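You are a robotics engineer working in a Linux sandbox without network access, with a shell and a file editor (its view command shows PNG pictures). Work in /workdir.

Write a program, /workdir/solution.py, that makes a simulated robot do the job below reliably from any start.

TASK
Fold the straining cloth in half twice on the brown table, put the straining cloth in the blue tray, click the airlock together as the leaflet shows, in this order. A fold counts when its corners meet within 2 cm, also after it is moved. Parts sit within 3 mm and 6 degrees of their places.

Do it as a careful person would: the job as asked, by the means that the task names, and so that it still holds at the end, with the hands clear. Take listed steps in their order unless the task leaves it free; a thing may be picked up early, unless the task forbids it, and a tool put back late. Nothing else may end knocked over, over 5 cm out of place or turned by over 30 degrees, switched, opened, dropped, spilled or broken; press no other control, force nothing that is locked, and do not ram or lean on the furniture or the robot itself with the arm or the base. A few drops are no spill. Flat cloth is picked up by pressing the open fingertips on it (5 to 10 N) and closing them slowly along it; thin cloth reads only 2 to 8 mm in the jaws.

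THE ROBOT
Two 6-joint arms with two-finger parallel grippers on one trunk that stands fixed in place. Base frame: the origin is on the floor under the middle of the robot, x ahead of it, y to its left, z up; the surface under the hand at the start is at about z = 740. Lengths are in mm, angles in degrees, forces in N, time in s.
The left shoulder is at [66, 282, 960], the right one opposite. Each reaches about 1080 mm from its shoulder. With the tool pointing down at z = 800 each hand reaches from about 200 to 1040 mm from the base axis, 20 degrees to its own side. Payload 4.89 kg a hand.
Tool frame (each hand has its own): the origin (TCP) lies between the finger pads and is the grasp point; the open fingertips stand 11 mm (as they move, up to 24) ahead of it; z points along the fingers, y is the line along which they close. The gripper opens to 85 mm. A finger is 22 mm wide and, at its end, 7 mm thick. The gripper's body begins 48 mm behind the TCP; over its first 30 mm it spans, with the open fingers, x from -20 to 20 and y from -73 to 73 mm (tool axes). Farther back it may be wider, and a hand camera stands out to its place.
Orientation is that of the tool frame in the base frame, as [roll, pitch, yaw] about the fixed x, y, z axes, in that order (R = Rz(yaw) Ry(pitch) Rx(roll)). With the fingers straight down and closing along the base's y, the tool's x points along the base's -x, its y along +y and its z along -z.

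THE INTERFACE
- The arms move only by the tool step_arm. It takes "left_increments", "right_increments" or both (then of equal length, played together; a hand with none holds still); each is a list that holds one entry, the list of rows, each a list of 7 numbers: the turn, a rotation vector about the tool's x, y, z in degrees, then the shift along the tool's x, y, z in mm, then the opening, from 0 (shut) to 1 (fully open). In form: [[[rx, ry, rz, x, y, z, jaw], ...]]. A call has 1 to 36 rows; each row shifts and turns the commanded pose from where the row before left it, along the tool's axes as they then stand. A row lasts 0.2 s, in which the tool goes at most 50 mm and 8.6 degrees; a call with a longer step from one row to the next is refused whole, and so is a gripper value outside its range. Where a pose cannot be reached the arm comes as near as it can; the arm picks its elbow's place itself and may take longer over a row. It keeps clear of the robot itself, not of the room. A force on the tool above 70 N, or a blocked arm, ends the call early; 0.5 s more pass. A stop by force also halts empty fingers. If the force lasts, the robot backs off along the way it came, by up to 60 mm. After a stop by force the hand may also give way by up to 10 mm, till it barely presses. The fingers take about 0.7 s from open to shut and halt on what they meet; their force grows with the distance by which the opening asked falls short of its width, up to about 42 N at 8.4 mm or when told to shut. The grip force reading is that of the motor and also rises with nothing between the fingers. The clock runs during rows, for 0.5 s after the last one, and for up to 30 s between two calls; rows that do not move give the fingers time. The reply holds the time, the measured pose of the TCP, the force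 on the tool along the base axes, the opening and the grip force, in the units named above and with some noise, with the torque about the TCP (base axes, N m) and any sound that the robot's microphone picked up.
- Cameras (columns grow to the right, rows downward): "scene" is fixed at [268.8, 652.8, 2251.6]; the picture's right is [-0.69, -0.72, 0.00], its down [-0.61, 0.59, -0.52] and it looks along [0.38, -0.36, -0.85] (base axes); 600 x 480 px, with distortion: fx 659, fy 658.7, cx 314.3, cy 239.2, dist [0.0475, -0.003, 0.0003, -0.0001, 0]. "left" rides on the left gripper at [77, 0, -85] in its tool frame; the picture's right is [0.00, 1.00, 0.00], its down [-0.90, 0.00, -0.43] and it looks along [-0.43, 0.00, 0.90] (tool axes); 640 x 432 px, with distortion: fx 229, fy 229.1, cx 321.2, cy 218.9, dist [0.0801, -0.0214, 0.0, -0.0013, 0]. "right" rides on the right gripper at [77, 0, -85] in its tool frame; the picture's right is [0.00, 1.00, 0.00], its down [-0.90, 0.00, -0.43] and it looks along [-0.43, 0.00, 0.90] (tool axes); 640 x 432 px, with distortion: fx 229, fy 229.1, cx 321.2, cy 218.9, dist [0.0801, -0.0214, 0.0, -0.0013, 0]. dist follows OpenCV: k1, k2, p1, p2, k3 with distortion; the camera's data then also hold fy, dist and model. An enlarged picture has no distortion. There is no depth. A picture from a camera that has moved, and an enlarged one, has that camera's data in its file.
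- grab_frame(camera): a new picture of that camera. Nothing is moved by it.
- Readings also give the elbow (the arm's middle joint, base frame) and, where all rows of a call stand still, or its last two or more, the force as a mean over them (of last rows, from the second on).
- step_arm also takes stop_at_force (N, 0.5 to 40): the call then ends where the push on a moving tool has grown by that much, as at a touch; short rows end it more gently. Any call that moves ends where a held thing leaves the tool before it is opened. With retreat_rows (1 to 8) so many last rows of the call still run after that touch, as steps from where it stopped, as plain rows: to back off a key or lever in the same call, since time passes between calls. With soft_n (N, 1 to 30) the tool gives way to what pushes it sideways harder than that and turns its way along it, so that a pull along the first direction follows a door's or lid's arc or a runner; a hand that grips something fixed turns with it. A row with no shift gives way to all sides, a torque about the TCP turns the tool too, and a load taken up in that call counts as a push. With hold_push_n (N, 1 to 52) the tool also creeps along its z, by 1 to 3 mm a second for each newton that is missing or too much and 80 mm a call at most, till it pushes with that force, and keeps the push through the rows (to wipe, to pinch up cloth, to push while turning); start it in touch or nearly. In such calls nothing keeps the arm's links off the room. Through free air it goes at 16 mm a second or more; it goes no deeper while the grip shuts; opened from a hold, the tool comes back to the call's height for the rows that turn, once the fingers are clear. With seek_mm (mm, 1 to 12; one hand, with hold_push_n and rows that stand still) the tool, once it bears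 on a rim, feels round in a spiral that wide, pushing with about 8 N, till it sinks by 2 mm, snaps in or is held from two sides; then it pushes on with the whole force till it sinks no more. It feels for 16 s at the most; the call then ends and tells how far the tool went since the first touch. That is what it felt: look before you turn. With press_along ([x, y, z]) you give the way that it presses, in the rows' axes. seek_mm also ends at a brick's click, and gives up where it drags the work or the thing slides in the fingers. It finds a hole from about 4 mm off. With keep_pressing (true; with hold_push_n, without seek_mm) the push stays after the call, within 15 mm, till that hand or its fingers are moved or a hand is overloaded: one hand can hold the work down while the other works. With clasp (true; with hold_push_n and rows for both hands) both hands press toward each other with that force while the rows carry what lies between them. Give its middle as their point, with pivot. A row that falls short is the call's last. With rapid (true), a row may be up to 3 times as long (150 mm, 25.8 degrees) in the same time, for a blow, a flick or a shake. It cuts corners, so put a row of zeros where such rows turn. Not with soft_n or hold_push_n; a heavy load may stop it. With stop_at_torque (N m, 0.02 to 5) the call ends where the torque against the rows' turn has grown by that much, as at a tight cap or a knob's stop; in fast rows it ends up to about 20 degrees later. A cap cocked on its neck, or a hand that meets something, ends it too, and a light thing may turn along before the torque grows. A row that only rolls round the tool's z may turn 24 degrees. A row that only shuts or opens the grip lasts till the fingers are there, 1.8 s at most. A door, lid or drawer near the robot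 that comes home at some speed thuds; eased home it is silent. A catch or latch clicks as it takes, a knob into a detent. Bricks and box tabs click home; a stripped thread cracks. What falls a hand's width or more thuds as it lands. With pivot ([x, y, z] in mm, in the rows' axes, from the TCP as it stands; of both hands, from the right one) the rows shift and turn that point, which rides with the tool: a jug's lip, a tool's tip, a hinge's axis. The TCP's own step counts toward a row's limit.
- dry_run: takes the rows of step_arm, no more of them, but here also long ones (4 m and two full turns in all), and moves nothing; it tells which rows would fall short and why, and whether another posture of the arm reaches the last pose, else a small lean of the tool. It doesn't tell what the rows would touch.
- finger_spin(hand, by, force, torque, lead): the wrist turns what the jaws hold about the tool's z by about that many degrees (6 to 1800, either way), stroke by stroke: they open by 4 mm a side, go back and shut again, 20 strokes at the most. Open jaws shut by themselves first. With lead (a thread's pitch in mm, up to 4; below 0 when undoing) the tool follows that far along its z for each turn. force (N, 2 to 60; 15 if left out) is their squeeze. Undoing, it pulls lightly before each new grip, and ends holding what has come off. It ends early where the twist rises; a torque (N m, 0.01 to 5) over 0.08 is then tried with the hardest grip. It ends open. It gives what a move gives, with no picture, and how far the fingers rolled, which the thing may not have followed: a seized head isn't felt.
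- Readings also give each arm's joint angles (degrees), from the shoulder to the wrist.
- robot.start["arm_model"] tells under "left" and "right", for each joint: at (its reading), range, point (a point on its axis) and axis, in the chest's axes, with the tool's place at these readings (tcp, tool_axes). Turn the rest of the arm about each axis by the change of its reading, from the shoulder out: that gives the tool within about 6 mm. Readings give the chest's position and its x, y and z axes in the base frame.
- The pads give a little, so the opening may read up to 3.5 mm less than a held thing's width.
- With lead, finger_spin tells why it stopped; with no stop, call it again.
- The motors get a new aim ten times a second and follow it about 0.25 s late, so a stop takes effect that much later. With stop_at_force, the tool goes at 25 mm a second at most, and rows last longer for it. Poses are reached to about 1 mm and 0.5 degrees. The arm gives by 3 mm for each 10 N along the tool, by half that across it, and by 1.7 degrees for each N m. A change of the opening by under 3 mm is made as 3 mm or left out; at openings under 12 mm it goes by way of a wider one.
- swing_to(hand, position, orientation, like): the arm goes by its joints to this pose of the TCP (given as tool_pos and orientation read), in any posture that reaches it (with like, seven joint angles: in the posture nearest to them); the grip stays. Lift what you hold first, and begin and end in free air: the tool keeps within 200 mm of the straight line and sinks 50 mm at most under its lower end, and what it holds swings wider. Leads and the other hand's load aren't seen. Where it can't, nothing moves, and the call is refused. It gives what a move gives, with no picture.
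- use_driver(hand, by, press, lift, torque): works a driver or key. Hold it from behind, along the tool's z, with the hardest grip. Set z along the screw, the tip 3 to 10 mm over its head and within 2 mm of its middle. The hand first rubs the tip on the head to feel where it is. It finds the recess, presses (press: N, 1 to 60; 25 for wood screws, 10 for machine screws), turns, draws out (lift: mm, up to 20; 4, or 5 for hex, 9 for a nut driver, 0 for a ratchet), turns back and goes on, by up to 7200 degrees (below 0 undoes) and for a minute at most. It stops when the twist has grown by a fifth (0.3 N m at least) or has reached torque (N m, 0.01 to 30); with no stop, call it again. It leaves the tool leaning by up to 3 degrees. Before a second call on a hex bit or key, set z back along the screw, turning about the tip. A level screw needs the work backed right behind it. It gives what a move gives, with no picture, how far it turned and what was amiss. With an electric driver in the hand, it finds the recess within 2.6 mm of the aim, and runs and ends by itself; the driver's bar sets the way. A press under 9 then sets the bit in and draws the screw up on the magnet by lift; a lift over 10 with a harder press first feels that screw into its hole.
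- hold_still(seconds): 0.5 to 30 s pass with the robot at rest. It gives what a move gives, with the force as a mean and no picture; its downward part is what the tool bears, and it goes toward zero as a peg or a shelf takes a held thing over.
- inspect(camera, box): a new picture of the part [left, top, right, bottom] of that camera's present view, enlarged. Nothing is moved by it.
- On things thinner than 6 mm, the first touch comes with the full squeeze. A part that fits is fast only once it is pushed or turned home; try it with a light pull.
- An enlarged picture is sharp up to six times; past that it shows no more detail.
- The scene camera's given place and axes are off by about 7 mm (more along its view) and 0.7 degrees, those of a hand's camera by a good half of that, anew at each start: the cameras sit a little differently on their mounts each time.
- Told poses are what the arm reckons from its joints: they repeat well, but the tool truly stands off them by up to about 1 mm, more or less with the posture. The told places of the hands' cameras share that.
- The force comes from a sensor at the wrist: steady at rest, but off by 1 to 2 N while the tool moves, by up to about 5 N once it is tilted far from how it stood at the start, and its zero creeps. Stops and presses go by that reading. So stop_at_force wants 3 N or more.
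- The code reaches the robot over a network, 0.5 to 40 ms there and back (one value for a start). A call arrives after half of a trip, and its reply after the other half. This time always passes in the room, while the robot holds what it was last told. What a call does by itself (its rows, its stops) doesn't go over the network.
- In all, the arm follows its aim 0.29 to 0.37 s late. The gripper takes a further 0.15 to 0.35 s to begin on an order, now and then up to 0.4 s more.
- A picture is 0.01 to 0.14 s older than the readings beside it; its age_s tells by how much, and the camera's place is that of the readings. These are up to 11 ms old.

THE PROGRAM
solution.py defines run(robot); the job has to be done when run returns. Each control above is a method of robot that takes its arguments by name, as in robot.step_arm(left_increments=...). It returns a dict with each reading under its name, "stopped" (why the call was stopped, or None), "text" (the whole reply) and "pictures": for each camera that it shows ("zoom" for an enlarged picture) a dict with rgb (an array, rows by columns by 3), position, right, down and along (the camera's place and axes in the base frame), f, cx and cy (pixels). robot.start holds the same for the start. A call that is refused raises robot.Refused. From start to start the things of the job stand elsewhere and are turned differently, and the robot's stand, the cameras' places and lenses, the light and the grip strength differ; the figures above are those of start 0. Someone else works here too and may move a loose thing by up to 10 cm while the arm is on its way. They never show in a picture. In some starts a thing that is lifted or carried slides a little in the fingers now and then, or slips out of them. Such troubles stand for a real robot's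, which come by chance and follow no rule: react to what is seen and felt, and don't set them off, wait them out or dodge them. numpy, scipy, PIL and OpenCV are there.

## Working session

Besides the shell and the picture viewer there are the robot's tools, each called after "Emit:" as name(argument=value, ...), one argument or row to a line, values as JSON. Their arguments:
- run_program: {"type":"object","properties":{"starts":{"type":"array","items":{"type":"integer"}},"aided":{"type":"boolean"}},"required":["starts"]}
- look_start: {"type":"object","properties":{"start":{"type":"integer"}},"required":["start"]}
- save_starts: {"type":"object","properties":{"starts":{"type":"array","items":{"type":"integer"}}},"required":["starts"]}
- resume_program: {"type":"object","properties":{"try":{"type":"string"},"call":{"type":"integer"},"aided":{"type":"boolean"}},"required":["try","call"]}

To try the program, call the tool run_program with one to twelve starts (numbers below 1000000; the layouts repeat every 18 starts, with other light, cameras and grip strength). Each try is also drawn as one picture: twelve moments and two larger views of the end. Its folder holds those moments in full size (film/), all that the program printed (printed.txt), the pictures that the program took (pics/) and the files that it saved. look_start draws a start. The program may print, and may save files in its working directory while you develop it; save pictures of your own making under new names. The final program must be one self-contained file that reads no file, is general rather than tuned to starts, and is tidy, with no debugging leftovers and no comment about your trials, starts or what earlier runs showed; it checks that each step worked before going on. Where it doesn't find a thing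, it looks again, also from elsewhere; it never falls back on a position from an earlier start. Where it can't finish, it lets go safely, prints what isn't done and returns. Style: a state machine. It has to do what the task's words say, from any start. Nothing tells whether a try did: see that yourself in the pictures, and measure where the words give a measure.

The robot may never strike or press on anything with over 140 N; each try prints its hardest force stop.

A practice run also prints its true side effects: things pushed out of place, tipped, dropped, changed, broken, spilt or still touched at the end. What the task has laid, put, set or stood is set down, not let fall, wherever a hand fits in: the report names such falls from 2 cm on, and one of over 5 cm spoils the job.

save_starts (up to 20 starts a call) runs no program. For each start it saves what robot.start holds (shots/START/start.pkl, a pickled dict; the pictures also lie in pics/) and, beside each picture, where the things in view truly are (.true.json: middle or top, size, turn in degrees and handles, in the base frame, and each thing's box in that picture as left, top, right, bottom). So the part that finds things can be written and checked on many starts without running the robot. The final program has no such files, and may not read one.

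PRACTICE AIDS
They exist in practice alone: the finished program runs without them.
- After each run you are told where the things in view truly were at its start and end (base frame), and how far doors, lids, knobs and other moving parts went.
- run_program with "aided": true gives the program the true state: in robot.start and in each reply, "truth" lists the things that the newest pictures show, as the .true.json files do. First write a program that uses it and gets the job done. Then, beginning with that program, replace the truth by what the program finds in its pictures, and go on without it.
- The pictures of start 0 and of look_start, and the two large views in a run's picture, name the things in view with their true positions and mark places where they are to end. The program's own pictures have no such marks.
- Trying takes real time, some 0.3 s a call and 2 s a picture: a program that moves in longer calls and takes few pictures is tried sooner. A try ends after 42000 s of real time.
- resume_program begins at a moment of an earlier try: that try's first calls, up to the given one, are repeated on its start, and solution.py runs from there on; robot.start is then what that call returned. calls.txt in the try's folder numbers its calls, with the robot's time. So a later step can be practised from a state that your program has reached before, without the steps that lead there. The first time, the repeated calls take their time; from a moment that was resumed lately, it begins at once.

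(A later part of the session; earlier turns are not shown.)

```bash
cd /workdir && sed -n 1,470p src/p3_job.py
```

```text
# ---------------------------------------------------------------- at the table

TRAVEL = TABLE + 215               # fingertips at this height pass over everything
REST = {'left': Pose((640, 330, 990), -20), 'right': Pose((640, -400, 990), 0)}
# Each hand's share of the table, and the places from which its camera looks over it.
REGION = {'left': ((560, -20), (1140, 570)), 'right': ((560, -620), (1180, 110))}
LOOKOUTS = {'left': (Pose((770, 230, 1105)), Pose((690, 100, 1060)), Pose((820, 340, 1060)),
                     Pose((920, 430, 1000), 150), Pose((900, 130, 1000), 130)),
            'right': (Pose((820, -260, 1105)), Pose((780, -80, 1060)), Pose((860, -440, 1060)))}


class Bench:
    """What is known of the table, and how the hands look for things and get about."""

    def __init__(self, robot):
        self.arms = Arms(robot)
        self.camera = {hand: Camera(self.arms, hand) for hand in HANDS}
        self.place = {}            # where each thing was last seen

    def travel(self, height=TRAVEL, **goals):
        """Take hands up, across and down to their goals."""
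        def above(hand, pose):
            return in_reach(hand, pose.at_height(max(pose.tip[2], height)))

        ways = {hand: [above(hand, self.arms.pose(hand)), above(hand, goal), goal] for hand, goal in goals.items()}
        if any(norm(self.arms.pose(hand).tip - goal.tip) + abs(self.arms.pose(hand).yaw - goal.yaw) > 3
               or goal.jaw not in (None, self.arms.jaw[hand]) for hand, goal in goals.items()):
            self.arms.move(ways)

    def use(self, hand, goal):
        """Take one hand to a goal, with the other out of its way."""
        self.travel(**{other: REST[other] for other in HANDS if other != hand})
        self.travel(**{hand: goal})

    def search(self, hand, name, find, back=0):
        """Look over a hand's share of the table from one lookout after another, until find gives something."""
        for lookout in LOOKOUTS[hand]:
            self.use(hand, in_reach(hand, lookout.moved(-back, 0, 0)))
            found = find(self.camera[hand].look(*REGION[hand], TABLE), *REGION[hand])
            if found is not None:
                return found
        raise Trouble(f'the {name} is not to be seen')

    def look_down(self, hand, place, height, radius, find, turn=0, aside=(0, 0)):
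        """Look at a place from above, with the hand turned that far; gives the view and what find makes of it."""
        if norm(place[:2] - self.place['jar']) < 230:
            height = max(height, CAP.seated + 12 + CAMERA_UP - place[2])
        self.use(hand, self.camera[hand].hover(place + vec(aside, 0), height, bearing(hand, place) + turn))
        view = self.camera[hand].look_at(place, radius)
        return view, find(view, place[:2] - radius, place[:2] + radius)

    def locate(self, hand, name, z, radius, find, height, turn=0):
        """Where a thing is now, seen from close by. Someone may have moved it since it was last seen."""
        for reach, turn in ((0, turn), (115, turn), (0, turn), (115, 45), (0, 45), (115, -45), (0, -45)):
            place = vec(self.place[name], z)
            found = self.look_down(hand, place, height, radius + reach, find, turn)[1]
            if found is not None:
                self.place[name] = found
                if not reach and norm(found - place[:2]) < 20:
                    return found
        raise Trouble(f'the {name} is not where it was')

    def calibrate(self, hand, name, z, radius, find, height):
        """Find how a camera sits on its hand by looking at one thing from several heights and sides."""
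        self.camera[hand].error = np.zeros(6)
        place = vec(self.place[name], z)
        sightings = [self.look_down(hand, place, height + up, radius, find, SIDE[hand] * turn, aside)
                     for up, turn, aside in ((120, 0, (-60, -130 * SIDE[hand])), (180, 0, (0, 0)),
                                             (0, -90, (0, 0)), (0, 0, (0, 0)), (0, 90, (0, 0)))]
        sightings = [sighting for sighting in sightings if sighting[1] is not None]
        if len(sightings) < 4:
            raise Trouble(f'the {name} was lost from sight')
        error, disagreement = mount_error(sightings, z)
        if disagreement > 1.5:
            raise Trouble(f'the views of the {name} disagree')
        self.camera[hand].error = error

    def locate_edge(self):
        for y in (-30, 60, -120):
            edge = self.look_down('right', vec(600, y, TABLE), 330, 80, find_table_edge, -bearing('right', (600, y)))[1]
            if edge is not None:
                return edge
        raise Trouble("the table's edge is not to be seen")

    def locate_tray(self):
        return self.search('right', 'tray', find_tray, back=55)

    def locate_jar(self, bare):
        """The hand is turned so that what it holds hangs over the open table beside the jar."""
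        return self.locate('left', 'jar', LID_TOP, 75, lambda *scene: find_jar(*scene, bare), 215, -90)

    def locate_block(self):
        """The middle of the chamber that stands in the block."""
        def find(view, low, high):
            block = find_block(view, low, high, self.solids('jar'))
            close = block is not None and norm(block - (low + high) / 2) < 20
            return find_chamber(view, block) if close else block

        return self.locate('left', 'block', CHAMBER_TOP, 85, find, 240)

    def free_spot(self, spots):
        """The first of these spots that shows only wood."""
        def find(view, *_):
            return next((spot for spot in spots for plan in [Plan.around(view, vec(spot, TABLE), 32, 1)]
                         if plan.seen.all() and np.mean(abs(plan.warmth) > 0.12) < 0.01), None)

        return self.search('right', 'free spot', find)

    def obstacles(self, *names):
        shapes = {'jar': [(JAR_RADIUS, LID_TOP), (CAP.radius, CAP.seated)],
                  'block': [(BLOCK_RADIUS, BLOCK_TOP), (CHAMBER.radius, CHAMBER_TOP)],
                  'bell': [(BELL.radius, TABLE + BELL.length)]}
        return [(self.place[name], radius, top) for name in names for radius, top in shapes[name]]

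    def solids(self, *names, margin=5):
        return [cylinder(centre, radius + margin, top + 2) for centre, radius, top in self.obstacles(*names)]

    def clearance(self, pose, *names):
        """How far a hand in that pose stays from these things."""
        points = pose.hull()
        return min(np.maximum(np.linalg.norm(points[:, :2] - centre, axis=1) - radius, points[:, 2] - top).min()
                   for centre, radius, top in self.obstacles(*names))


# ---------------------------------------------------------------- handling the cloth

BITE = 19.0                        # how much of an overhanging edge goes between the fingers
INSET = 16.0                       # how far from a corner the middle of the fingers takes it
HELD = 0.8                         # the jaws read more than this with cloth between them
FOUR_LAYERS = 2.3                  # and more than this with the twice folded cloth


class ClothWork:
    """Ways of moving the cloth. It is laid out along a line that runs away from the robot."""

    def __init__(self, bench, edge):
        self.bench, self.arms, self.edge = bench, bench.arms, edge
        self.hold = {}             # for each hand that has the cloth: its y and its yaw

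    @property
    def limit(self):
        """The cloth has to stay to the right of this y."""
        return min(self.bench.place['jar'][1] - JAR_RADIUS - 15, self.bench.place['block'][1] - BLOCK_RADIUS)

    @property
    def line(self):
        return float(np.clip(self.limit - 190, -150, -70))

    @property
    def half_span(self):
        return (self.hold['left'][0] - self.hold['right'][0]) / 2

    def see(self):
        """The cloth's outline."""
        low, high = (self.edge - 25, -400), (1010, 170)
        for x, aside in ((775, -60), (720, 10), (820, -150)):
            self.bench.travel(left=REST['left'], right=Pose((x, self.line + aside, 1076), jaw=OPEN))
            view = self.bench.camera['right'].look(low, high, TABLE)
            outline = find_cloth(view, low, high, self.bench.solids('jar', 'block', 'bell'))
            if outline:
                return outline
        raise Trouble('the cloth is not to be seen')

    def see_corners(self):
        """The left and right corners of the end that lies near the table's edge, while the other is held up."""
        corners = []
        for hand, (y, _) in self.hold.items():
            low, high = (self.edge + 2, y - 80), (self.edge + 95, y + 70)
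            view = self.bench.camera[hand].look(low, high, TABLE)
            outline = find_cloth(view, low, high, self.bench.solids('jar', 'block'), least=600)
            if not outline:
                raise Trouble("the cloth's lower end is not to be seen")
            corners.append(outline.outermost(vec(-1, SIDE[hand])))
        return corners

    def check_hold(self):
        for hand in self.hold:
            if self.arms.width(hand) < HELD:
                raise Trouble(f'the {hand} hand has no cloth')

    def carry(self, *stations, step=35):
        """Take the cloth through stations: the way from the table's edge, the height and the fingers' forward lean."""
        self.arms.move({hand: [in_reach(hand, Pose((self.edge + x, y, TABLE + z), yaw, (lean, 0)), toward(0))
                               for x, z, lean in stations] for hand, (y, yaw) in self.hold.items()}, step=step)

    def release(self, opening, *shifts):
        """Open the jaws a little and wipe the fingers out of the cloth."""
        hands, self.hold = list(self.hold), {}
        self.arms.grip(hands, opening)
        self.arms.move({hand: [in_reach(hand, self.arms.pose(hand).moved(x, 0, z), toward(0)) for x, z in shifts]
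                        for hand in hands}, step=10)

    def draw_on(self, end):
        """Draw the hanging cloth onto the table over its edge, which strokes it flat, and let go."""
        self.carry((-50, 70, 0), (-5, 28, 0), (end - 90, 22, 0), (end - 25, 14, 0), (end, 7, 0))
        self.release(22, (22, 1), (22, 45))

    def pull_taut(self):
        """Part the hands until the cloth that hangs between them is straight."""
        poses = {hand: self.arms.pose(hand) for hand in HANDS}
        slack = min(80, 180 - norm(poses['left'].tip - poses['right'].tip) / 2)
        self.arms.touch({hand: [pose.moved(0, SIDE[hand] * slack, 0)] for hand, pose in poses.items()}, 3, step=4)
        self.centre_hold(norm(self.arms.pose('left').tip - self.arms.pose('right').tip) / 2 - 6)
        self.carry((-50, poses['left'].tip[2] - TABLE, 0))

    def centre_hold(self, half):
        """Centre the hands on the line, as far as that keeps the left one and its camera off the jar."""
        middle = min(self.line, self.limit - half - (40 if self.hold['left'][1] > 0 else 100))
        self.hold = {hand: (middle + SIDE[hand] * half, yaw) for hand, (_, yaw) in self.hold.items()}

    def pinch_pose(self, hand, outline, corner, other, yaw, opening):
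        """A pose for a pinch as near to a corner as the jar and the chamber allow, or None."""
        for inset in range(0, 91, 15):
            spot = outline.pinch_spot(corner + inset * unit(other - corner), toward(yaw + 90), opening)
            pose = Pose(vec(spot, TABLE + 20), yaw, jaw=opening)
            if not any(reachable(hand, pose.but(lean=lean * toward(bearing(hand, spot)))) for lean in (0, 10, 20)):
                return None
            pose = in_reach(hand, pose).standing(TABLE + 2.5)
            if self.bench.clearance(pose, 'jar', 'block') > 10:
                return pose
        return None

    def plan_pinch(self, outline, edges, opening):
        """Poses that pinch both ends of the first of these edges that the hands can take, closing across it."""
        for edge in edges:
            for left, right in ((edge.left, edge.right), (edge.right, edge.left)):
                facing = heading(left_of(right - left))
                for sides in ((90, 90), (-90, 90), (90, -90))[edge.length < 220:2 + (edge.length > 300)]:
                    poses = {hand: self.pinch_pose(hand, outline, corner, other, facing + side, opening)
                             for hand, corner, other, side in zip(HANDS, (left, right), (right, left), sides)}
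                    if abs(facing) < 115 and all(poses.values()) and self.arms.can_move(
                            {hand: [in_reach(hand, pose.at_height(TRAVEL)), pose] for hand, pose in poses.items()}):
                        return poses
        raise Trouble('no edge of the cloth is within reach')

    def pinch(self, poses):
        """Press the open fingertips on the cloth and close them slowly along it."""
        self.bench.travel(**{hand: pose.moved(0, 0, 50) for hand, pose in poses.items()})
        self.arms.move({hand: [pose.moved(0, 0, z) for z in (20, 7, 0)] for hand, pose in poses.items()})
        for hand, pose in poses.items():
            self.arms.press(hand, 7, [pose.jaw, *np.linspace(pose.jaw, 12, int(pose.jaw - 7) // 5), 0, 0, 0, 0])
        self.arms.move({hand: [self.arms.pose(hand).moved(0, 0, 28)] for hand in poses}, step=15)
        if min(map(self.arms.width, poses)) < HELD:
            self.arms.move({hand: [pose.moved(0, 0, 6)] for hand, pose in poses.items()}, step=15)
            raise Trouble('a pinch came up empty')

    def hang(self, height):
        """Lift the pinched cloth and bring it round till it hangs before the table's edge."""
        poses = {hand: self.arms.pose(hand) for hand in HANDS}
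        span = (poses['left'].tip - poses['right'].tip)[:2]
        start, turn, half = poses['right'].tip[:2] + span / 2, wrap(90 - heading(span)), norm(span) / 2 - 2
        self.hold = {hand: (pose.tip[1], 90 * np.sign(pose.yaw + turn)) for hand, pose in poses.items()}
        self.centre_hold(half)
        goal = vec(self.edge - 50, self.hold['right'][0] + half)

        def pose_at(hand, gone, turned_by, raised):
            tip = start + gone * (goal - start) + SIDE[hand] * half * unit(turned(span, turned_by * turn))
            yaw = poses[hand].yaw + turned_by * (self.hold[hand][1] - poses[hand].yaw)
            return in_reach(hand, Pose(vec(tip, TABLE + raised * height), yaw))

        stages = ((0, 0, 0.45), (0.15, 0.25, 0.75), (0.3, 0.5, 0.85), (0.45, 0.75, 0.92), (0.6, 1, 1), (1, 1, 1))
        self.arms.move({hand: [pose_at(hand, *stage) for stage in stages] for hand in HANDS})

    def slide(self, spots, yaw, opening, layers, pivot, track):
        """Press open hands on the cloth and move it as one piece: the pivot goes through places, with turns."""
        def poses_at(place, turn):
            return {hand: in_reach(hand, Pose(vec(place + turned(spot - pivot, turn), TABLE), yaw + turn, jaw=opening))
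                    .standing(TABLE + layers + 1) for hand, spot in spots.items()}

        poses = poses_at(pivot, 0)
        self.bench.travel(**{**REST, **{hand: pose.moved(0, 0, 25) for hand, pose in poses.items()}})
        self.arms.move({hand: [pose.moved(0, 0, 7), pose] for hand, pose in poses.items()})
        self.arms.grip(spots, *[opening] * 4, hold_push_n=4)
        sunk = {hand: self.arms.pose(hand).tip[2] - pose.tip[2] for hand, pose in poses.items()}
        self.arms.move({hand: [poses_at(*stage)[hand].moved(0, 0, sunk[hand]) for stage in track] for hand in spots},
                       step=14, hold_push_n=4)
        self.arms.move({hand: [self.arms.pose(hand).moved(*shift) for shift in ((0, 0, 20), (-20, 0, 110))]
                        for hand in spots}, step=25)

    def tow(self, spots, middle, inward, y, opening, layers, overhang=BITE + 2):
        """Slide the cloth till the side with that middle stands out over the table's edge, centred on y."""
        way, turn = vec(self.edge - overhang, y) - middle, -heading(inward)
        track = [(middle + share * way, share * turn) for share in (0.25, 0.5, 0.75, 1)]
        self.slide(spots, heading(inward), opening, layers, middle, track)

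    def take_overhang(self, hold, layers):
        """Scoop up the side that droops over the table's edge with the lower fingers, and take it by its faces."""
        def lower_tip_at(y, yaw, x, z, jaw, lean=62):
            pose = Pose((self.edge + x, y, TABLE + z), yaw, (lean, 0), jaw)
            return pose.moved(*(jaw / 2 * np.insert(toward(lean), 1, 0) + tip_short(jaw) * pose.axes[:, 2]))

        def approach(hand, y, yaw):
            return [Pose((self.edge - 25, y + 25 * SIDE[hand], TABLE + 150), yaw, jaw=64),
                    Pose((self.edge - 60, y + 12 * SIDE[hand], TABLE + 90), yaw, (35, 0), 64),
                    lower_tip_at(y, yaw, -68, -27, 64, 58), lower_tip_at(y, yaw, -30, -27, 64)]

        def scoop(y, yaw):
            stations = ((-14, -27, 64), (-4, -26, 64), (-8, -14, 54), (-9, -4, 42), (-4, -1, 28))
            return [lower_tip_at(y, yaw, *station) for station in stations] + [
                Pose((self.edge - 3, y, TABLE + 2 + layers / 2), yaw, (62, 0), 14)]

        ways = {hand: approach(hand, *each) for hand, each in hold.items()}
        self.bench.travel(TABLE + 150, **{hand: way[0] for hand, way in ways.items()})
        self.arms.move({hand: way[1:] for hand, way in ways.items()})
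        self.arms.move({hand: scoop(*each) for hand, each in hold.items()}, step=4)
        self.arms.grip(hold, 0)
        for hand in 2 * list(hold):
            if self.arms.width(hand) > 4 + layers:     # the edge stands across the jaws: tilt it up and close again
                self.arms.grip([hand], 26)
                self.arms.go(hand, self.arms.pose(hand).moved(-3, 0, 5), step=3)
                self.arms.grip([hand], 0)
        if not all(HELD < self.arms.width(hand) < 4 + layers for hand in hold):
            self.arms.grip(hold, 64)
            self.arms.move({hand: way[::-1] for hand, way in ways.items()})
            raise Trouble('the overhanging side was not taken flat')
        self.hold = hold

    def take_front(self, middle, inward, width, layers, y):
        """Tow the cloth to the table's edge and take both ends of the side that faces the robot."""
        if width > 0.75 * CLOTH:
            spots = {hand: middle + 48 * inward + SIDE[hand] * (width / 2 - 50) * left_of(inward) for hand in HANDS}
            self.tow(spots, middle, inward, y, 56, layers)
            self.take_overhang({hand: (y + SIDE[hand] * (width / 2 - INSET), 90) for hand in HANDS}, layers)
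        else:                      # room for one hand on the cloth; side by side, the cameras have to point apart
            self.tow({'right': middle + 48 * inward}, middle, inward, y, OPEN, layers)
            self.take_overhang({hand: (y + SIDE[hand] * (width / 2 - INSET), -90 * SIDE[hand]) for hand in HANDS}, layers)

    def hang_front(self):
        """Lift the held side till the cloth hangs before the table."""
        self.carry((-4, 30, 58), (-10, 120, 40), (-35, 260, 15), (-50, CLOTH + 20, 0), step=45)
        self.check_hold()

    def drape(self):
        """Draw the lower half onto the table and bring the held half back over it; gives the lower corners."""
        self.carry((-50, 80, 0), (-5, 32, 0), (165, 35, 0), (CLOTH - BITE, 85, 0))
        # Coming back low keeps the bend beyond the middle; the last pull rolls it into its place.
        self.carry((270, 108, 0), (210, 118, 8), (170, 106, 18), (138, 84, 28), step=25)
        self.check_hold()
        return self.see_corners()

    def lay_end(self, middle, inward, stations):
        """Bring the held side down till its middle lies there; stations are the way in from it, height and lean."""
        aside = self.half_span * left_of(inward)
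        self.arms.move({hand: [in_reach(hand, Pose(vec(middle + SIDE[hand] * aside + x * inward, TABLE + z), yaw,
                                                   (lean, 0)), toward(0))
                               for x, z, lean in stations] for hand, (_, yaw) in self.hold.items()}, step=15)

    def close_fold(self, middle, inward, layers):
        """Lay the held end on the lower one and draw the fingers out from under it."""
        self.lay_end(middle, inward, ((BITE + 54, 60, 38), (BITE + 28, 38, 46), (BITE + 11, 22, 50),
                                      (BITE + layers, 13 + layers, 50)))
        self.release(14 + layers, (-42, 4), (-60, 56))

    def put_down(self):
        """Lay down the cloth from wherever the hands have it."""
        if self.hold:
            self.arms.move({hand: [in_reach(hand, pose.at_height(max(pose.tip[2], TABLE + 200)))]
                            for hand in self.hold for pose in [self.arms.pose(hand)]})
            self.carry((-50, 340, 0))
            self.draw_on(290)


# ---------------------------------------------------------------- handling the airlock's parts

def astride(place, z, yaw, lean, jaw):
    """A pose with a finger on each side of an upright part, their lowest corner at z; they lean along the yaw."""
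    return Pose(vec(place + 0.2 * lean * toward(yaw), z), yaw, lean * toward(yaw), jaw).standing(z)


def lean_for(hand, place, z):
    """The least outward lean with which a hand gets astride a place, up to that height."""
    for lean in range(0, 50, 2):
        if reachable(hand, astride(place, z, bearing(hand, place), lean, 20)):
            return lean
    raise Trouble(f'the {hand} hand cannot reach {np.round(place)}')


class PartWork:
    """Ways of moving the airlock's parts."""

    def __init__(self, bench):
        self.bench, self.arms = bench, bench.arms
        self.grasp = None          # the hand that holds a part, how the part lay, and the pose in which it was taken

    def finder(self, find, part):
        return lambda *scene: find(*scene, part, self.bench.solids('jar', 'block', margin=2))

    def look_closely(self, hand, part):
        """How a part lies near its last place. Far out, the camera gets above it only with the hand turned round."""
        bench, z = self.bench, TABLE + 10
        turn = 150 * SIDE[hand] * (norm(bench.place[part.name] - ARM_AXIS[hand][:2]) > 860)
        place = bench.locate(hand, part.name, z, 55, self.finder(find_part, part), 240, turn)
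        lie = bench.look_down(hand, vec(place, z), 240, 55, self.finder(find_lie, part), turn)[1]
        if not lie and part is CHAMBER:
            raise Trouble('it is not to be seen how the chamber lies')
        return lie or Lie(part, place)

    def locate(self, hand, part):
        """Where a part is and how it lies. The chamber has no place of its own while it stands in its block."""
        try:
            return self.look_closely(hand, part) if part.name in self.bench.place else Lie(part, self.bench.locate_block())
        except Trouble:
            self.find_again(part)
            raise

    def find_again(self, part):
        """Search the whole table for a part that has got far from its place."""
        known = dict(self.bench.place)
        for hand in ('right', 'left'):
            with suppress(Trouble):
                self.bench.place[part.name] = self.bench.search(hand, part.name, self.finder(find_part, part))
                return self.look_closely(hand, part)
        self.bench.place = known
        raise Lost(f'the {part.name} is not on the table')

    def plan_grip(self, hand, lie, z, least_lean):
        """The plainest pose astride a part that keeps clear of the jar and the block, or None."""
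        def clearance(pose):
            return self.bench.clearance(pose.but(jaw=pose.jaw + 22), 'jar', *['block'] * (lie.foot == TABLE))

        def cluttered(yaw, jaw):
            return sum(filled_share(view, lie.place + side * (jaw / 2 + 13) * toward(yaw + 90), 11, TABLE, TABLE + 8)
                       for side in (-1, 1))

        part, out = lie.part, bearing(hand, lie.place)
        ways = [(out + turn, 2 * part.radius, 0) for turn in range(-150, 151, 30)]
        if lie.tilt == 90:         # by the sides or by the ends, wherever the fingers have bare wood
            view = self.bench.camera[hand].look_at(vec(lie.place, TABLE), 60)
            ways = [(out + wrap(lie.pointing + turn - out), jaw, 80 * cluttered(lie.pointing + turn, jaw))
                    for turn, jaw in zip((0, 180, 90, 270), [2 * part.radius] * 2 + [part.length] * 2 * (not part.stem))]
        costs = {pose: cost + lean + abs(yaw - out) / 4 + 10 * max(0, 20 - clearance(pose))
                 for yaw, jaw, cost in ways for lean in range(least_lean, max(least_lean, 44) + 1, 2)
                 for pose in [astride(lie.place, z, yaw, lean, jaw)]
                 if reachable(hand, pose.moved(0, 0, 40)) and clearance(pose) > 3}
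        return min(costs, key=costs.get, default=None)

    def holding(self):
        if self.grasp and self.arms.width(self.grasp[0]) < self.grasp[2].jaw - 3:
            self.grasp = None
        return self.grasp is not None

    def take(self, hand, lie, pose):
        """Make sure that a part is still under the fingers, close on it and lift it clear."""
        part, wide = lie.part, pose.but(jaw=pose.jaw + 22)
        self.bench.travel(**{hand: in_reach(hand, wide.at_height(lie.top + 12))})
        view = self.bench.camera[hand].look_at(vec(lie.place, (lie.foot + lie.top) / 2), 75)
        core = min(part.radius, part.length / 2) if lie.tilt == 90 else part.radius
        if filled_share(view, lie.place, core, lie.foot, lie.top) < 0.8:
            raise Trouble(f'the {part.name} has been moved')
        if self.arms.touch({hand: [wide]}, 5, step=5):
            raise Trouble(f'the fingers met something on their way to the {part.name}')
        self.arms.grip([hand], pose.jaw - 5.5)
        if abs(self.arms.width(hand) - pose.jaw) > 2.5:
            self.arms.grip([hand], wide.jaw)
            raise Trouble(f'the {part.name} was missed')
        self.grasp = hand, lie, pose
        self.arms.go(hand, in_reach(hand, pose.moved(0, 0, 40).but(jaw=None)), step=10)

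    def bring(self, *poses):
        """Carry the held part over these poses, low unless the jar or the block is near, and set it down."""
        hand, lie, taken = self.grasp
        way = [pose.moved(0, 0, 40) for pose in (taken, *poses)]
        if any(self.bench.clearance(a.blend(b, k / 20), 'jar', 'block') < 20
               for a, b in zip(way, way[1:]) for k in range(21)):
            way = [pose.at_height(TRAVEL + 20) for pose in way]
        self.arms.go(hand, *(in_reach(hand, pose.but(jaw=None)) for pose in way), step=30)
        if not self.holding():
            raise Trouble(f'the {lie.part.name} has slipped from the fingers')
```

```bash
cd /workdir && sed -n 470,905p src/p3_job.py
```

```text
            raise Trouble(f'the {lie.part.name} has slipped from the fingers')
        self.set_down(poses[-1])

    def set_down(self, pose):
        """Lower the held part till it stands, and let go."""
        hand, pose = self.grasp[0], pose.but(jaw=None)
        self.arms.go(hand, pose.moved(0, 0, 12), step=15)
        self.arms.touch({hand: [pose.moved(0, 0, -2)]}, 3)
        self.let_go()

    def let_go(self):
        (hand, _, taken), self.grasp = self.grasp, None
        self.arms.grip([hand], taken.jaw + 16)
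        self.arms.go(hand, in_reach(hand, self.arms.pose(hand).moved(0, 0, 45)), step=15)

    def draw_out(self, hand, lie):
        """Take a part that is too far off, or too near the jar, by the ends of the fingers and slide it back."""
        part, out = lie.part, bearing(hand, lie.place)
        opening = min(OPEN, 26 + (np.hypot(2 * part.radius, part.length) if lie.tilt == 90 else 2 * part.radius))
        poses = [Pose(vec(lie.place, 0), out + turn, 48 * toward(out + turn), opening).standing(TABLE + 7)
                 for turn in sorted(range(-150, 151, 15), key=abs)]
        pose = max(poses, key=lambda pose: (reachable(hand, pose), min(self.bench.clearance(pose, 'jar', 'block'), 8)))
        if lie.foot != TABLE or self.bench.clearance(pose, 'jar', 'block') < 2:
            raise Trouble(f'there is no room to take the {part.name}')
        near, before = (pose.moved(*(-back * toward(pose.yaw)), 0) for back in (75, 110))
        self.bench.use(hand, before)
        self.arms.touch({hand: [pose]}, 5, step=5)
        self.arms.grip([hand], 2 * part.radius - 5.5)
        self.arms.go(hand, near.but(jaw=None), step=8)
        self.arms.grip([hand], opening)
        self.arms.go(hand, before, before.moved(0, 0, 50), step=15)
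        self.bench.place[part.name] = near.tip[:2]

    def move(self, hand, part, spot, via=()):
        """Set a part on another spot; one that lies on its side is turned toward the heading for tipping it up."""
        for _ in range(3):
            lie = self.locate(hand, part)
            z = max(TABLE + 3, lie.top - 25)
            here = self.plan_grip(hand, lie, z, lean_for(hand, spot, z + 45))
            if here:
                break
            self.draw_out(hand, lie)
        else:
            raise Trouble(f'the {part.name} is out of reach')

        def at(goal, turn):
            return astride(goal, z, bearing(hand, goal) + turn, norm(here.lean), here.jaw)

        wanted = here.yaw + TIPPING - lie.pointing if lie.tilt == 90 else bearing(hand, spot)
        there = min((at(spot, turn) for turn in range(-120, 121, 4)), key=lambda pose: (
            not reachable(hand, pose.moved(0, 0, 40)), self.bench.clearance(pose, 'jar') < 15, abs(wrap(pose.yaw - wanted))))
        self.take(hand, lie, here)
        self.bring(*(at(point, 0) for point in via), there)
        self.bench.place[part.name] = spot

    def tip_over(self, lie):
        """Take a fallen part by its sides with the left hand and swing the hand over it by a quarter turn; gives how it
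        then lies. The chamber cannot stand on its stem, so it stays in the hand."""
        part, along = lie.part, toward(lie.pointing)
        before = (lie.top - TABLE) / 2     # the height of its middle
        after = part.radius + part.length / 2 - before
        ahead, up = min(2 if lie.tilt == 90 else 6, after - 8), max(11.5 - before, -6)
        pose = Pose(vec(lie.place - ahead * along, TABLE + before + up), wrap(lie.pointing), -60 * along, 2 * part.radius)
        self.take('left', lie, pose)
        if part is not CHAMBER or lie.tilt == 180:
            self.bring(pose.but(lean=30 * along).at_height(TABLE + after - ahead))
        return lie._replace(place=pose.tip[:2] + up * along, tilt=lie.tilt - 90)

    def put_back(self):
        """Return a held part to where it was taken from."""
        if self.holding():
            hand, _, pose = self.grasp
            self.bench.travel(TRAVEL + 20, **{hand: in_reach(hand, pose.moved(0, 0, 40).but(jaw=None))})
            self.set_down(pose)


# ---------------------------------------------------------------- the job

FOLDING, LAYING, TIDYING, CLICKING = STEPS = ('folding the cloth twice', 'laying it in the tray',
                                              'putting the tray back', 'clicking the airlock together')
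TRAY_ASIDE = vec(128, -488)        # the tray waits here, x from the table's edge, while the cloth needs the room
PARKING = [vec(x, y) for y in (-555, -480) for x in (905, 975, 1045)]


class Job:
    """The state machine. Each state does one step and gives the next state."""

    def __init__(self, robot):
        self.bench = Bench(robot)
        self.arms, self.parts, self.cloth = self.bench.arms, PartWork(self.bench), None
        self.tray_home = self.outline = self.last_spread = None
        self.folds, self.tray_fetched = 0, False
        self.loose = [CHAMBER, BELL, CAP]
        self.undone = set(STEPS)

    # Getting ready

    def survey(self):
        bench, place = self.bench, self.bench.place
        place['jar'] = bench.search('left', 'jar', lambda *scene: find_jar(*scene, True))
        bench.calibrate('left', 'jar', LID_TOP, 70, lambda *scene: find_jar(*scene, True), 190)
        bench.locate_jar(True)
        place['block'] = bench.search('left', 'block', lambda *scene: find_block(*scene, bench.solids('jar')))
        place['cap'] = bench.search('right', 'cap', self.parts.finder(find_part, CAP))
        bench.calibrate('right', 'cap', TABLE + CAP.length / 2, 50, self.parts.finder(find_part, CAP), 260)
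        place['bell'] = bench.search('right', 'bell', self.parts.finder(find_part, BELL))
        self.cloth = ClothWork(bench, bench.locate_edge())
        return self.shift_tray

    def slide_tray(self, middle, angle):
        """Take the tray by its near wall and slide it, along the front of the table for the way across."""
        def at(place, turn):
            return Pose(vec(place - (TRAY / 2 - 2) * toward(turn), TABLE + 12), turn + 90)

        for _ in range(3):
            now, turn = self.bench.locate_tray()
            if norm(now - middle) < 12 and abs(turn - angle) < 5:
                return
            self.bench.use('right', at(now, turn).moved(0, 0, 22).but(jaw=26))
            if self.arms.touch({'right': [at(now, turn)]}, 5):
                raise Trouble("the fingers met something at the tray's wall")
            self.arms.grip(['right'], 0)
            if self.arms.width('right') < HELD:
                raise Trouble("the tray's wall was missed")
            self.tray_home = self.tray_home or (now, turn)
            front = self.cloth.edge + TRAY_ASIDE[0]
            self.arms.go('right', at(vec(front, now[1]), 0), at(vec(front, middle[1]), 0), at(middle, angle), step=15)
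            self.arms.grip(['right'], 16)
            self.arms.go('right', at(middle, angle).moved(0, 0, 40), step=15)
        raise Trouble('the tray does not stay where it is put')

    def shift_tray(self):
        self.tray_fetched = False
        self.slide_tray(TRAY_ASIDE + (self.cloth.edge, 0), 0)
        return self.park_parts

    def park_parts(self):
        """Take the bell and the cap out of the way of the cloth and the tray."""
        for part in (BELL, CAP):
            x, y = self.bench.place[part.name]
            if x - part.radius < self.cloth.edge + (375 if y > self.cloth.line - 220 else 270):
                self.parts.move('right', part, self.bench.free_spot(PARKING))
        return self.assess_cloth

    # The cloth

    def assess_cloth(self):
        """Choose the next step from the way the cloth lies."""
        outline = self.outline = self.cloth.see()
        if outline.points[:, 0].min() < self.cloth.edge - 4:
            return self.pull_in
        if self.folds == 2 and outline.is_oblong(CLOTH / 2, CLOTH / 2):
            self.undone.discard(FOLDING)
            return self.put_in_tray if self.tray_fetched else self.fetch_tray
        self.undone.add(FOLDING)
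        if self.tray_fetched:
            return self.shift_tray
        if self.folds and outline.is_oblong(CLOTH, CLOTH / 2):
            return self.second_fold if abs(bounding_box(outline.points)[1]) < 25 else self.turn_strip
        self.folds = 0
        front = outline.front()
        if front and front.clean and front.length > CLOTH - 10 and outline.cover > 0.72:
            return self.first_fold
        if front and front.length > 250 and outline.cover > 0.6 and self.last_spread == self.spread_by_pinch:
            return self.spread_by_front
        return self.spread_by_pinch

    def pull_in(self):
        """Slide cloth that stands out over the table's edge back onto it, by its far side."""
        (_, right), (far, left) = np.percentile(self.outline.points, (3, 97), axis=0)
        across = {'left': left - 60, 'right': right + 60} if left - right > 290 else {'right': (left + right) / 2}
        spots = {hand: self.outline.pinch_spot(vec(far - 60, y), toward(90), 56) for hand, y in across.items()}
        self.cloth.slide(spots, 0, 56, 2 ** self.folds, spots['right'], [(spots['right'] + (40, 0), 0)])
        return self.assess_cloth

    def spread_by_pinch(self):
        """Pinch both ends of an edge and lay the cloth out from them."""
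        edges, heaped = self.outline.edges(), self.outline.cover < 0.35
        if self.last_spread == self.spread_by_front:
            edges.sort(key=lambda edge: abs(edge.inward[0]) > 0.75)
        self.last_spread = self.spread_by_pinch
        self.cloth.pinch(self.cloth.plan_pinch(self.outline, edges[:6], 36 if heaped else 48))
        self.cloth.hang(350)
        self.cloth.pull_taut()
        self.cloth.draw_on(285 if heaped else 305)
        return self.assess_cloth

    def spread_by_front(self):
        """Lay the cloth out anew from the corners of its front side."""
        self.last_spread, front = self.spread_by_front, self.outline.front()
        self.cloth.take_front(front.middle, front.inward, front.length, 1, self.cloth.line)
        self.cloth.hang_front()
        self.cloth.pull_taut()
        self.cloth.draw_on(CLOTH - 8)
        return self.assess_cloth

    def first_fold(self):
        """Take the front side of the spread cloth and fold it onto the opposite one."""
        cloth, front = self.cloth, self.outline.front()
        self.last_spread = self.spread_by_front
        cloth.take_front(front.middle, front.inward, front.length, 1, cloth.line)
        cloth.hang_front()
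        left, right = cloth.drape()
        if norm(left - right) < CLOTH - 12:
            raise Trouble('a lower corner of the cloth is turned in')
        inward = left_of(unit(right - left))
        cloth.close_fold((left + right) / 2, inward, 1)
        self.outline = cloth.see()
        if ((self.outline.points - left) @ inward).min() < -20 and self.outline.front():
            return self.spread_by_front    # the upper layer stands out too far: open the fold by it
        self.folds = 1
        return self.assess_cloth

    def turn_strip(self):
        """Turn the once folded cloth on the table till one of its ends faces the robot."""
        middle, angle, _, _ = bounding_box(self.outline.points)
        along = toward(angle % 180)
        across, turn, y = -left_of(along), 180 - angle % 180, self.cloth.line
        track = [(vec(self.cloth.edge + toward(gone) @ (CLOTH / 4, CLOTH / 2) + max(0, gone - 75), y),
                  turn * gone / 90) for gone in range(15, 91, 15)]
        spots = {'left': middle + 112 * along + 22 * across, 'right': middle - 112 * along - 38 * across}
        self.cloth.slide(spots, 70 - turn, 56, 2, middle, track)
        return self.assess_cloth

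    def front_side(self):
        """The middle of the folded cloth's side that faces the robot, the way in from it, and its length."""
        middle, angle, _, _ = bounding_box(self.outline.points)
        inward = toward(wrap(angle, 90))
        depth, across = ((self.outline.points - middle) @ way for way in (inward, left_of(inward)))
        right, left = np.percentile(across[depth < depth.min() + 65], (3, 97))
        front = np.median(depth[(depth < 0) & (across > right + 10) & (across < left - 10)])
        return middle + front * inward + (left + right) / 2 * left_of(inward), inward, left - right

    def second_fold(self):
        """Take the near end of the strip and fold it onto the other; the corners are on the right of both."""
        cloth = self.cloth
        if not cloth.hold:
            cloth.take_front(*self.front_side(), 2, cloth.line + 20)
        cloth.hang_front()
        left, right = cloth.drape()
        along = unit(left - right)
        cloth.close_fold(right + (cloth.half_span + INSET) * along, -left_of(along), 2)
        self.folds = 2
        return self.assess_cloth

    def fetch_tray(self):
        """Bring the tray up beside the folded cloth, where both hands reach it."""
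        beside = self.outline.points[:, 1].min() - TRAY / 2 - 30
        self.slide_tray(vec(self.cloth.edge + TRAY_ASIDE[0], beside), 0)
        self.tray_fetched = True
        return self.assess_cloth

    def put_in_tray(self):
        """Take the folded cloth by the side that has its corners and lay it in the tray, crease first."""
        cloth = self.cloth
        middle, inward, width = self.front_side()
        tray, angle = self.bench.locate_tray()
        cloth.take_front(middle, inward, width, 4, middle[1])
        if self.arms.width('right') < FOUR_LAYERS:
            return self.second_fold        # only one end of the strip was caught, so its ends do not meet
        cloth.carry((-4, 30, 58), (25, 110, 45), (80, 185, 38), step=25)
        cloth.check_hold()
        # The crease lands a little too far in, so that the last pull draws all layers straight.
        cloth.lay_end(tray - 80 * toward(angle), toward(angle),
                      ((164, 185, 38), (182, 168, 38), (152, 142, 40), (102, 96, 43), (56, 50, 44), (BITE + 14, 26, 44),
                       (BITE + 2, 20, 44)))
        cloth.release(18, (-22, 10), (-45, 55))
        return self.check_tray

    def check_tray(self):
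        """See that the cloth lies within the tray's walls; else slide it to the middle."""
        tray, angle = self.bench.locate_tray()
        outline = self.outline = self.bench.search(
            'right', 'cloth', lambda view, *_: find_cloth(view, tray - 200, tray + 200), back=55)
        if not outline.is_oblong(CLOTH / 2, CLOTH / 2):
            return self.empty_tray
        if max(abs((outline.points - tray) @ toward(angle + turn)).max() for turn in (0, 90)) > TRAY / 2 - 3:
            middle = centroid(outline.points)
            self.cloth.slide({'right': middle + 30 * unit(tray - middle)}, angle, 56, 8, middle, [(tray, 0)])
            return self.check_tray
        self.undone.discard(LAYING)
        return self.hand_over

    def empty_tray(self):
        """The folds have come undone: lay the cloth back on the table."""
        self.undone.add(FOLDING)
        self.cloth.pinch({'right': Pose(vec(centroid(self.outline.points), 0), 90, jaw=48).standing(TABLE + 8)})
        self.cloth.hold = {'right': (self.cloth.line, 90)}
        self.cloth.put_down()
        return self.shift_tray

    def return_tray(self):
        if self.tray_home:
            self.slide_tray(*self.tray_home)
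        self.undone.discard(TIDYING)
        return self.take_part

    # The airlock

    def open_spots(self):
        """Spots that both hands reach, where the cloth has been; at the last two there is room to tip a part up."""
        return [vec(self.cloth.edge + x, self.cloth.line + y) for x, y in ((240, 70), (175, 60), (105, 60))]

    def far_from_left(self, part):
        return part.name in self.bench.place and norm(self.bench.place[part.name] - ARM_AXIS['left'][:2]) > 930

    def hand_over(self):
        """Bring the loose parts well within the left hand's reach, by a way that leads round the tray."""
        for part in filter(self.far_from_left, self.loose[::-1]):
            spot, corner = self.bench.free_spot(self.open_spots()), vec(self.cloth.edge + 320, self.cloth.line - 20)
            y = self.bench.place[part.name][1]
            self.parts.move('left' if y > 0 else 'right', part, spot, [corner] * int(y < corner[1]))
        return self.return_tray

    def take_part(self):
        """Pick up the next part with the lean that the left hand will need over the jar."""
        part = self.loose[0]
        if self.far_from_left(part):
            return self.hand_over
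        lie = self.parts.locate('left', part)
        if lie.tilt:
            return self.stand_up
        pose = self.parts.plan_grip('left', lie, lie.top - part.bite, lean_for('left', self.bench.place['jar'], TRAVEL))
        if not pose:
            self.parts.draw_out('left', lie)
            return self.take_part
        self.parts.take('left', lie, pose)
        return self.seat_part

    def stand_up(self):
        """Lay a fallen part on an open spot with the right heading, then tip it till it is upright."""
        lie, spots = self.parts.locate('left', self.loose[0]), self.open_spots()[:0:-1]
        placed = any(norm(lie.place - spot) < 30 for spot in spots)
        if lie.tilt and not (placed and abs(wrap(lie.pointing - TIPPING)) < 15):
            self.parts.move('left', lie.part, lie.place if placed else self.bench.free_spot(spots))
            return self.stand_up
        while lie.tilt:
            lie = self.parts.tip_over(lie)
        return self.seat_part

    def seat_part(self):
        """Lower the held part into its place on the jar and let go."""
        if not self.parts.holding():
            return self.take_part
        _, (part, _, tilt, _), taken = self.parts.grasp
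        lean = tilt - norm(taken.lean) if tilt else norm(taken.lean)   # the lean at which the held part is upright
        jar = self.bench.locate_jar(part is CHAMBER)
        lowest = part.seated - part.bite if part is not BELL else CHAMBER.seated + 1
        home = astride(jar, lowest, bearing('left', jar), lean, 2 * part.radius).but(jaw=None)
        above = home.moved(0, 0, part.entry + 8)
        self.arms.go('left', in_reach('left', above.moved(0, 0, 18)), above, step=20)
        if not self.arms.touch({'left': [home.moved(0, 0, -5)]}):
            raise Trouble(f'nothing bears the {part.name}')
        entered = home.tip[2] + min(2 + part.entry / 2, 8)
        for force, options in ((9, {}), (12, {'seek_mm': 6})):
            if self.arms.pose('left').tip[2] > entered:
                self.arms.press('left', force, [self.arms.jaw['left']] * 6, **options)
        if self.arms.pose('left').tip[2] > entered:
            raise Trouble(f'the {part.name} did not go in')
        if not self.parts.holding():
            return self.take_part
        self.bench.place['jar'] = jar + (self.arms.pose('left').tip - home.tip)[:2]
        self.parts.let_go()
        return self.press_part

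    def press_part(self):
        """Press the part home with the fingertips, and feel that its top is where it belongs."""
        part, jar = self.loose[0], self.bench.place['jar']
        lean = lean_for('left', jar, part.seated + 15)
        home = astride(jar + min(lean, 8) * toward(bearing('left', jar)), part.seated, bearing('left', jar), lean,
                       part.pressed_at)
        self.arms.go('left', in_reach('left', home.moved(0, 0, 30)))
        self.arms.grip(['left'], part.pressed_at)
        if not self.arms.touch({'left': [home.moved(0, 0, -5)]}) or self.arms.pose('left').tip[2] < home.tip[2] - 2:
            return self.take_part          # it is not on the jar
        for force in (12,) if part is BELL else (20, 30, 40, 50):
            if 'snap' not in self.arms.heard:
                self.arms.press('left', force, [part.pressed_at] * 7)
        self.arms.go('left', home.moved(0, 0, 6))
        self.arms.touch({'left': [home.moved(0, 0, -5)]}, 3, step=1)
        proud = self.arms.pose('left').tip[2] - home.tip[2]
        self.arms.go('left', in_reach('left', home.moved(0, 0, 35)))
        if 'snap' not in self.arms.heard and proud > 1.8:
            raise Trouble(f'the {part.name} did not go home')
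        self.loose.pop(0)
        self.arms.heard = ''
        return self.take_part if self.loose else self.finish

    def finish(self):
        self.bench.travel(**REST)
        self.undone.discard(CLICKING)
        return None

    # Trouble

    def after_trouble(self, state, trouble):
        """Make things safe, and give the state from which to try again."""
        if state == self.seat_part:
            return self.seat_part
        self.let_go()
        if state in (self.pull_in, self.spread_by_pinch, self.spread_by_front, self.first_fold, self.turn_strip,
                     self.second_fold, self.put_in_tray):
            return self.assess_cloth
        if state in (self.take_part, self.stand_up):   # a part that is not on the table may have fallen into its place
            return self.press_part if isinstance(trouble, Lost) else self.take_part
        return state

    def let_go(self):
        """Put down whatever is held, and take the hands out of the way."""
        if self.cloth:
            self.cloth.put_down()
        self.parts.put_back()
        for hand in HANDS:
            self.arms.grip([hand], max(self.arms.jaw[hand], 20))
        self.bench.travel(**REST)


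def run(robot):
    job, mishaps = Job(robot), (Trouble, robot.Refused)
    state, visits = job.survey, Counter()
    try:
        while state:
            visits[state] += 1
            if visits[state] > (24 if state in (job.assess_cloth, job.take_part) else 10):
                raise Trouble(f'{state.__name__} has been tried too often')
            try:
                state = state()
            except mishaps as trouble:
                print(f'{state.__name__}: {trouble}')
                state = job.after_trouble(state, trouble)
    except mishaps as trouble:
        print(f'giving up: {trouble}')
        for step in (job.let_go, job.return_tray, job.let_go):
            with suppress(*mishaps):
                step()
    print('not done: ' + ', '.join(step for step in STEPS if step in job.undone) if job.undone else 'done')
```

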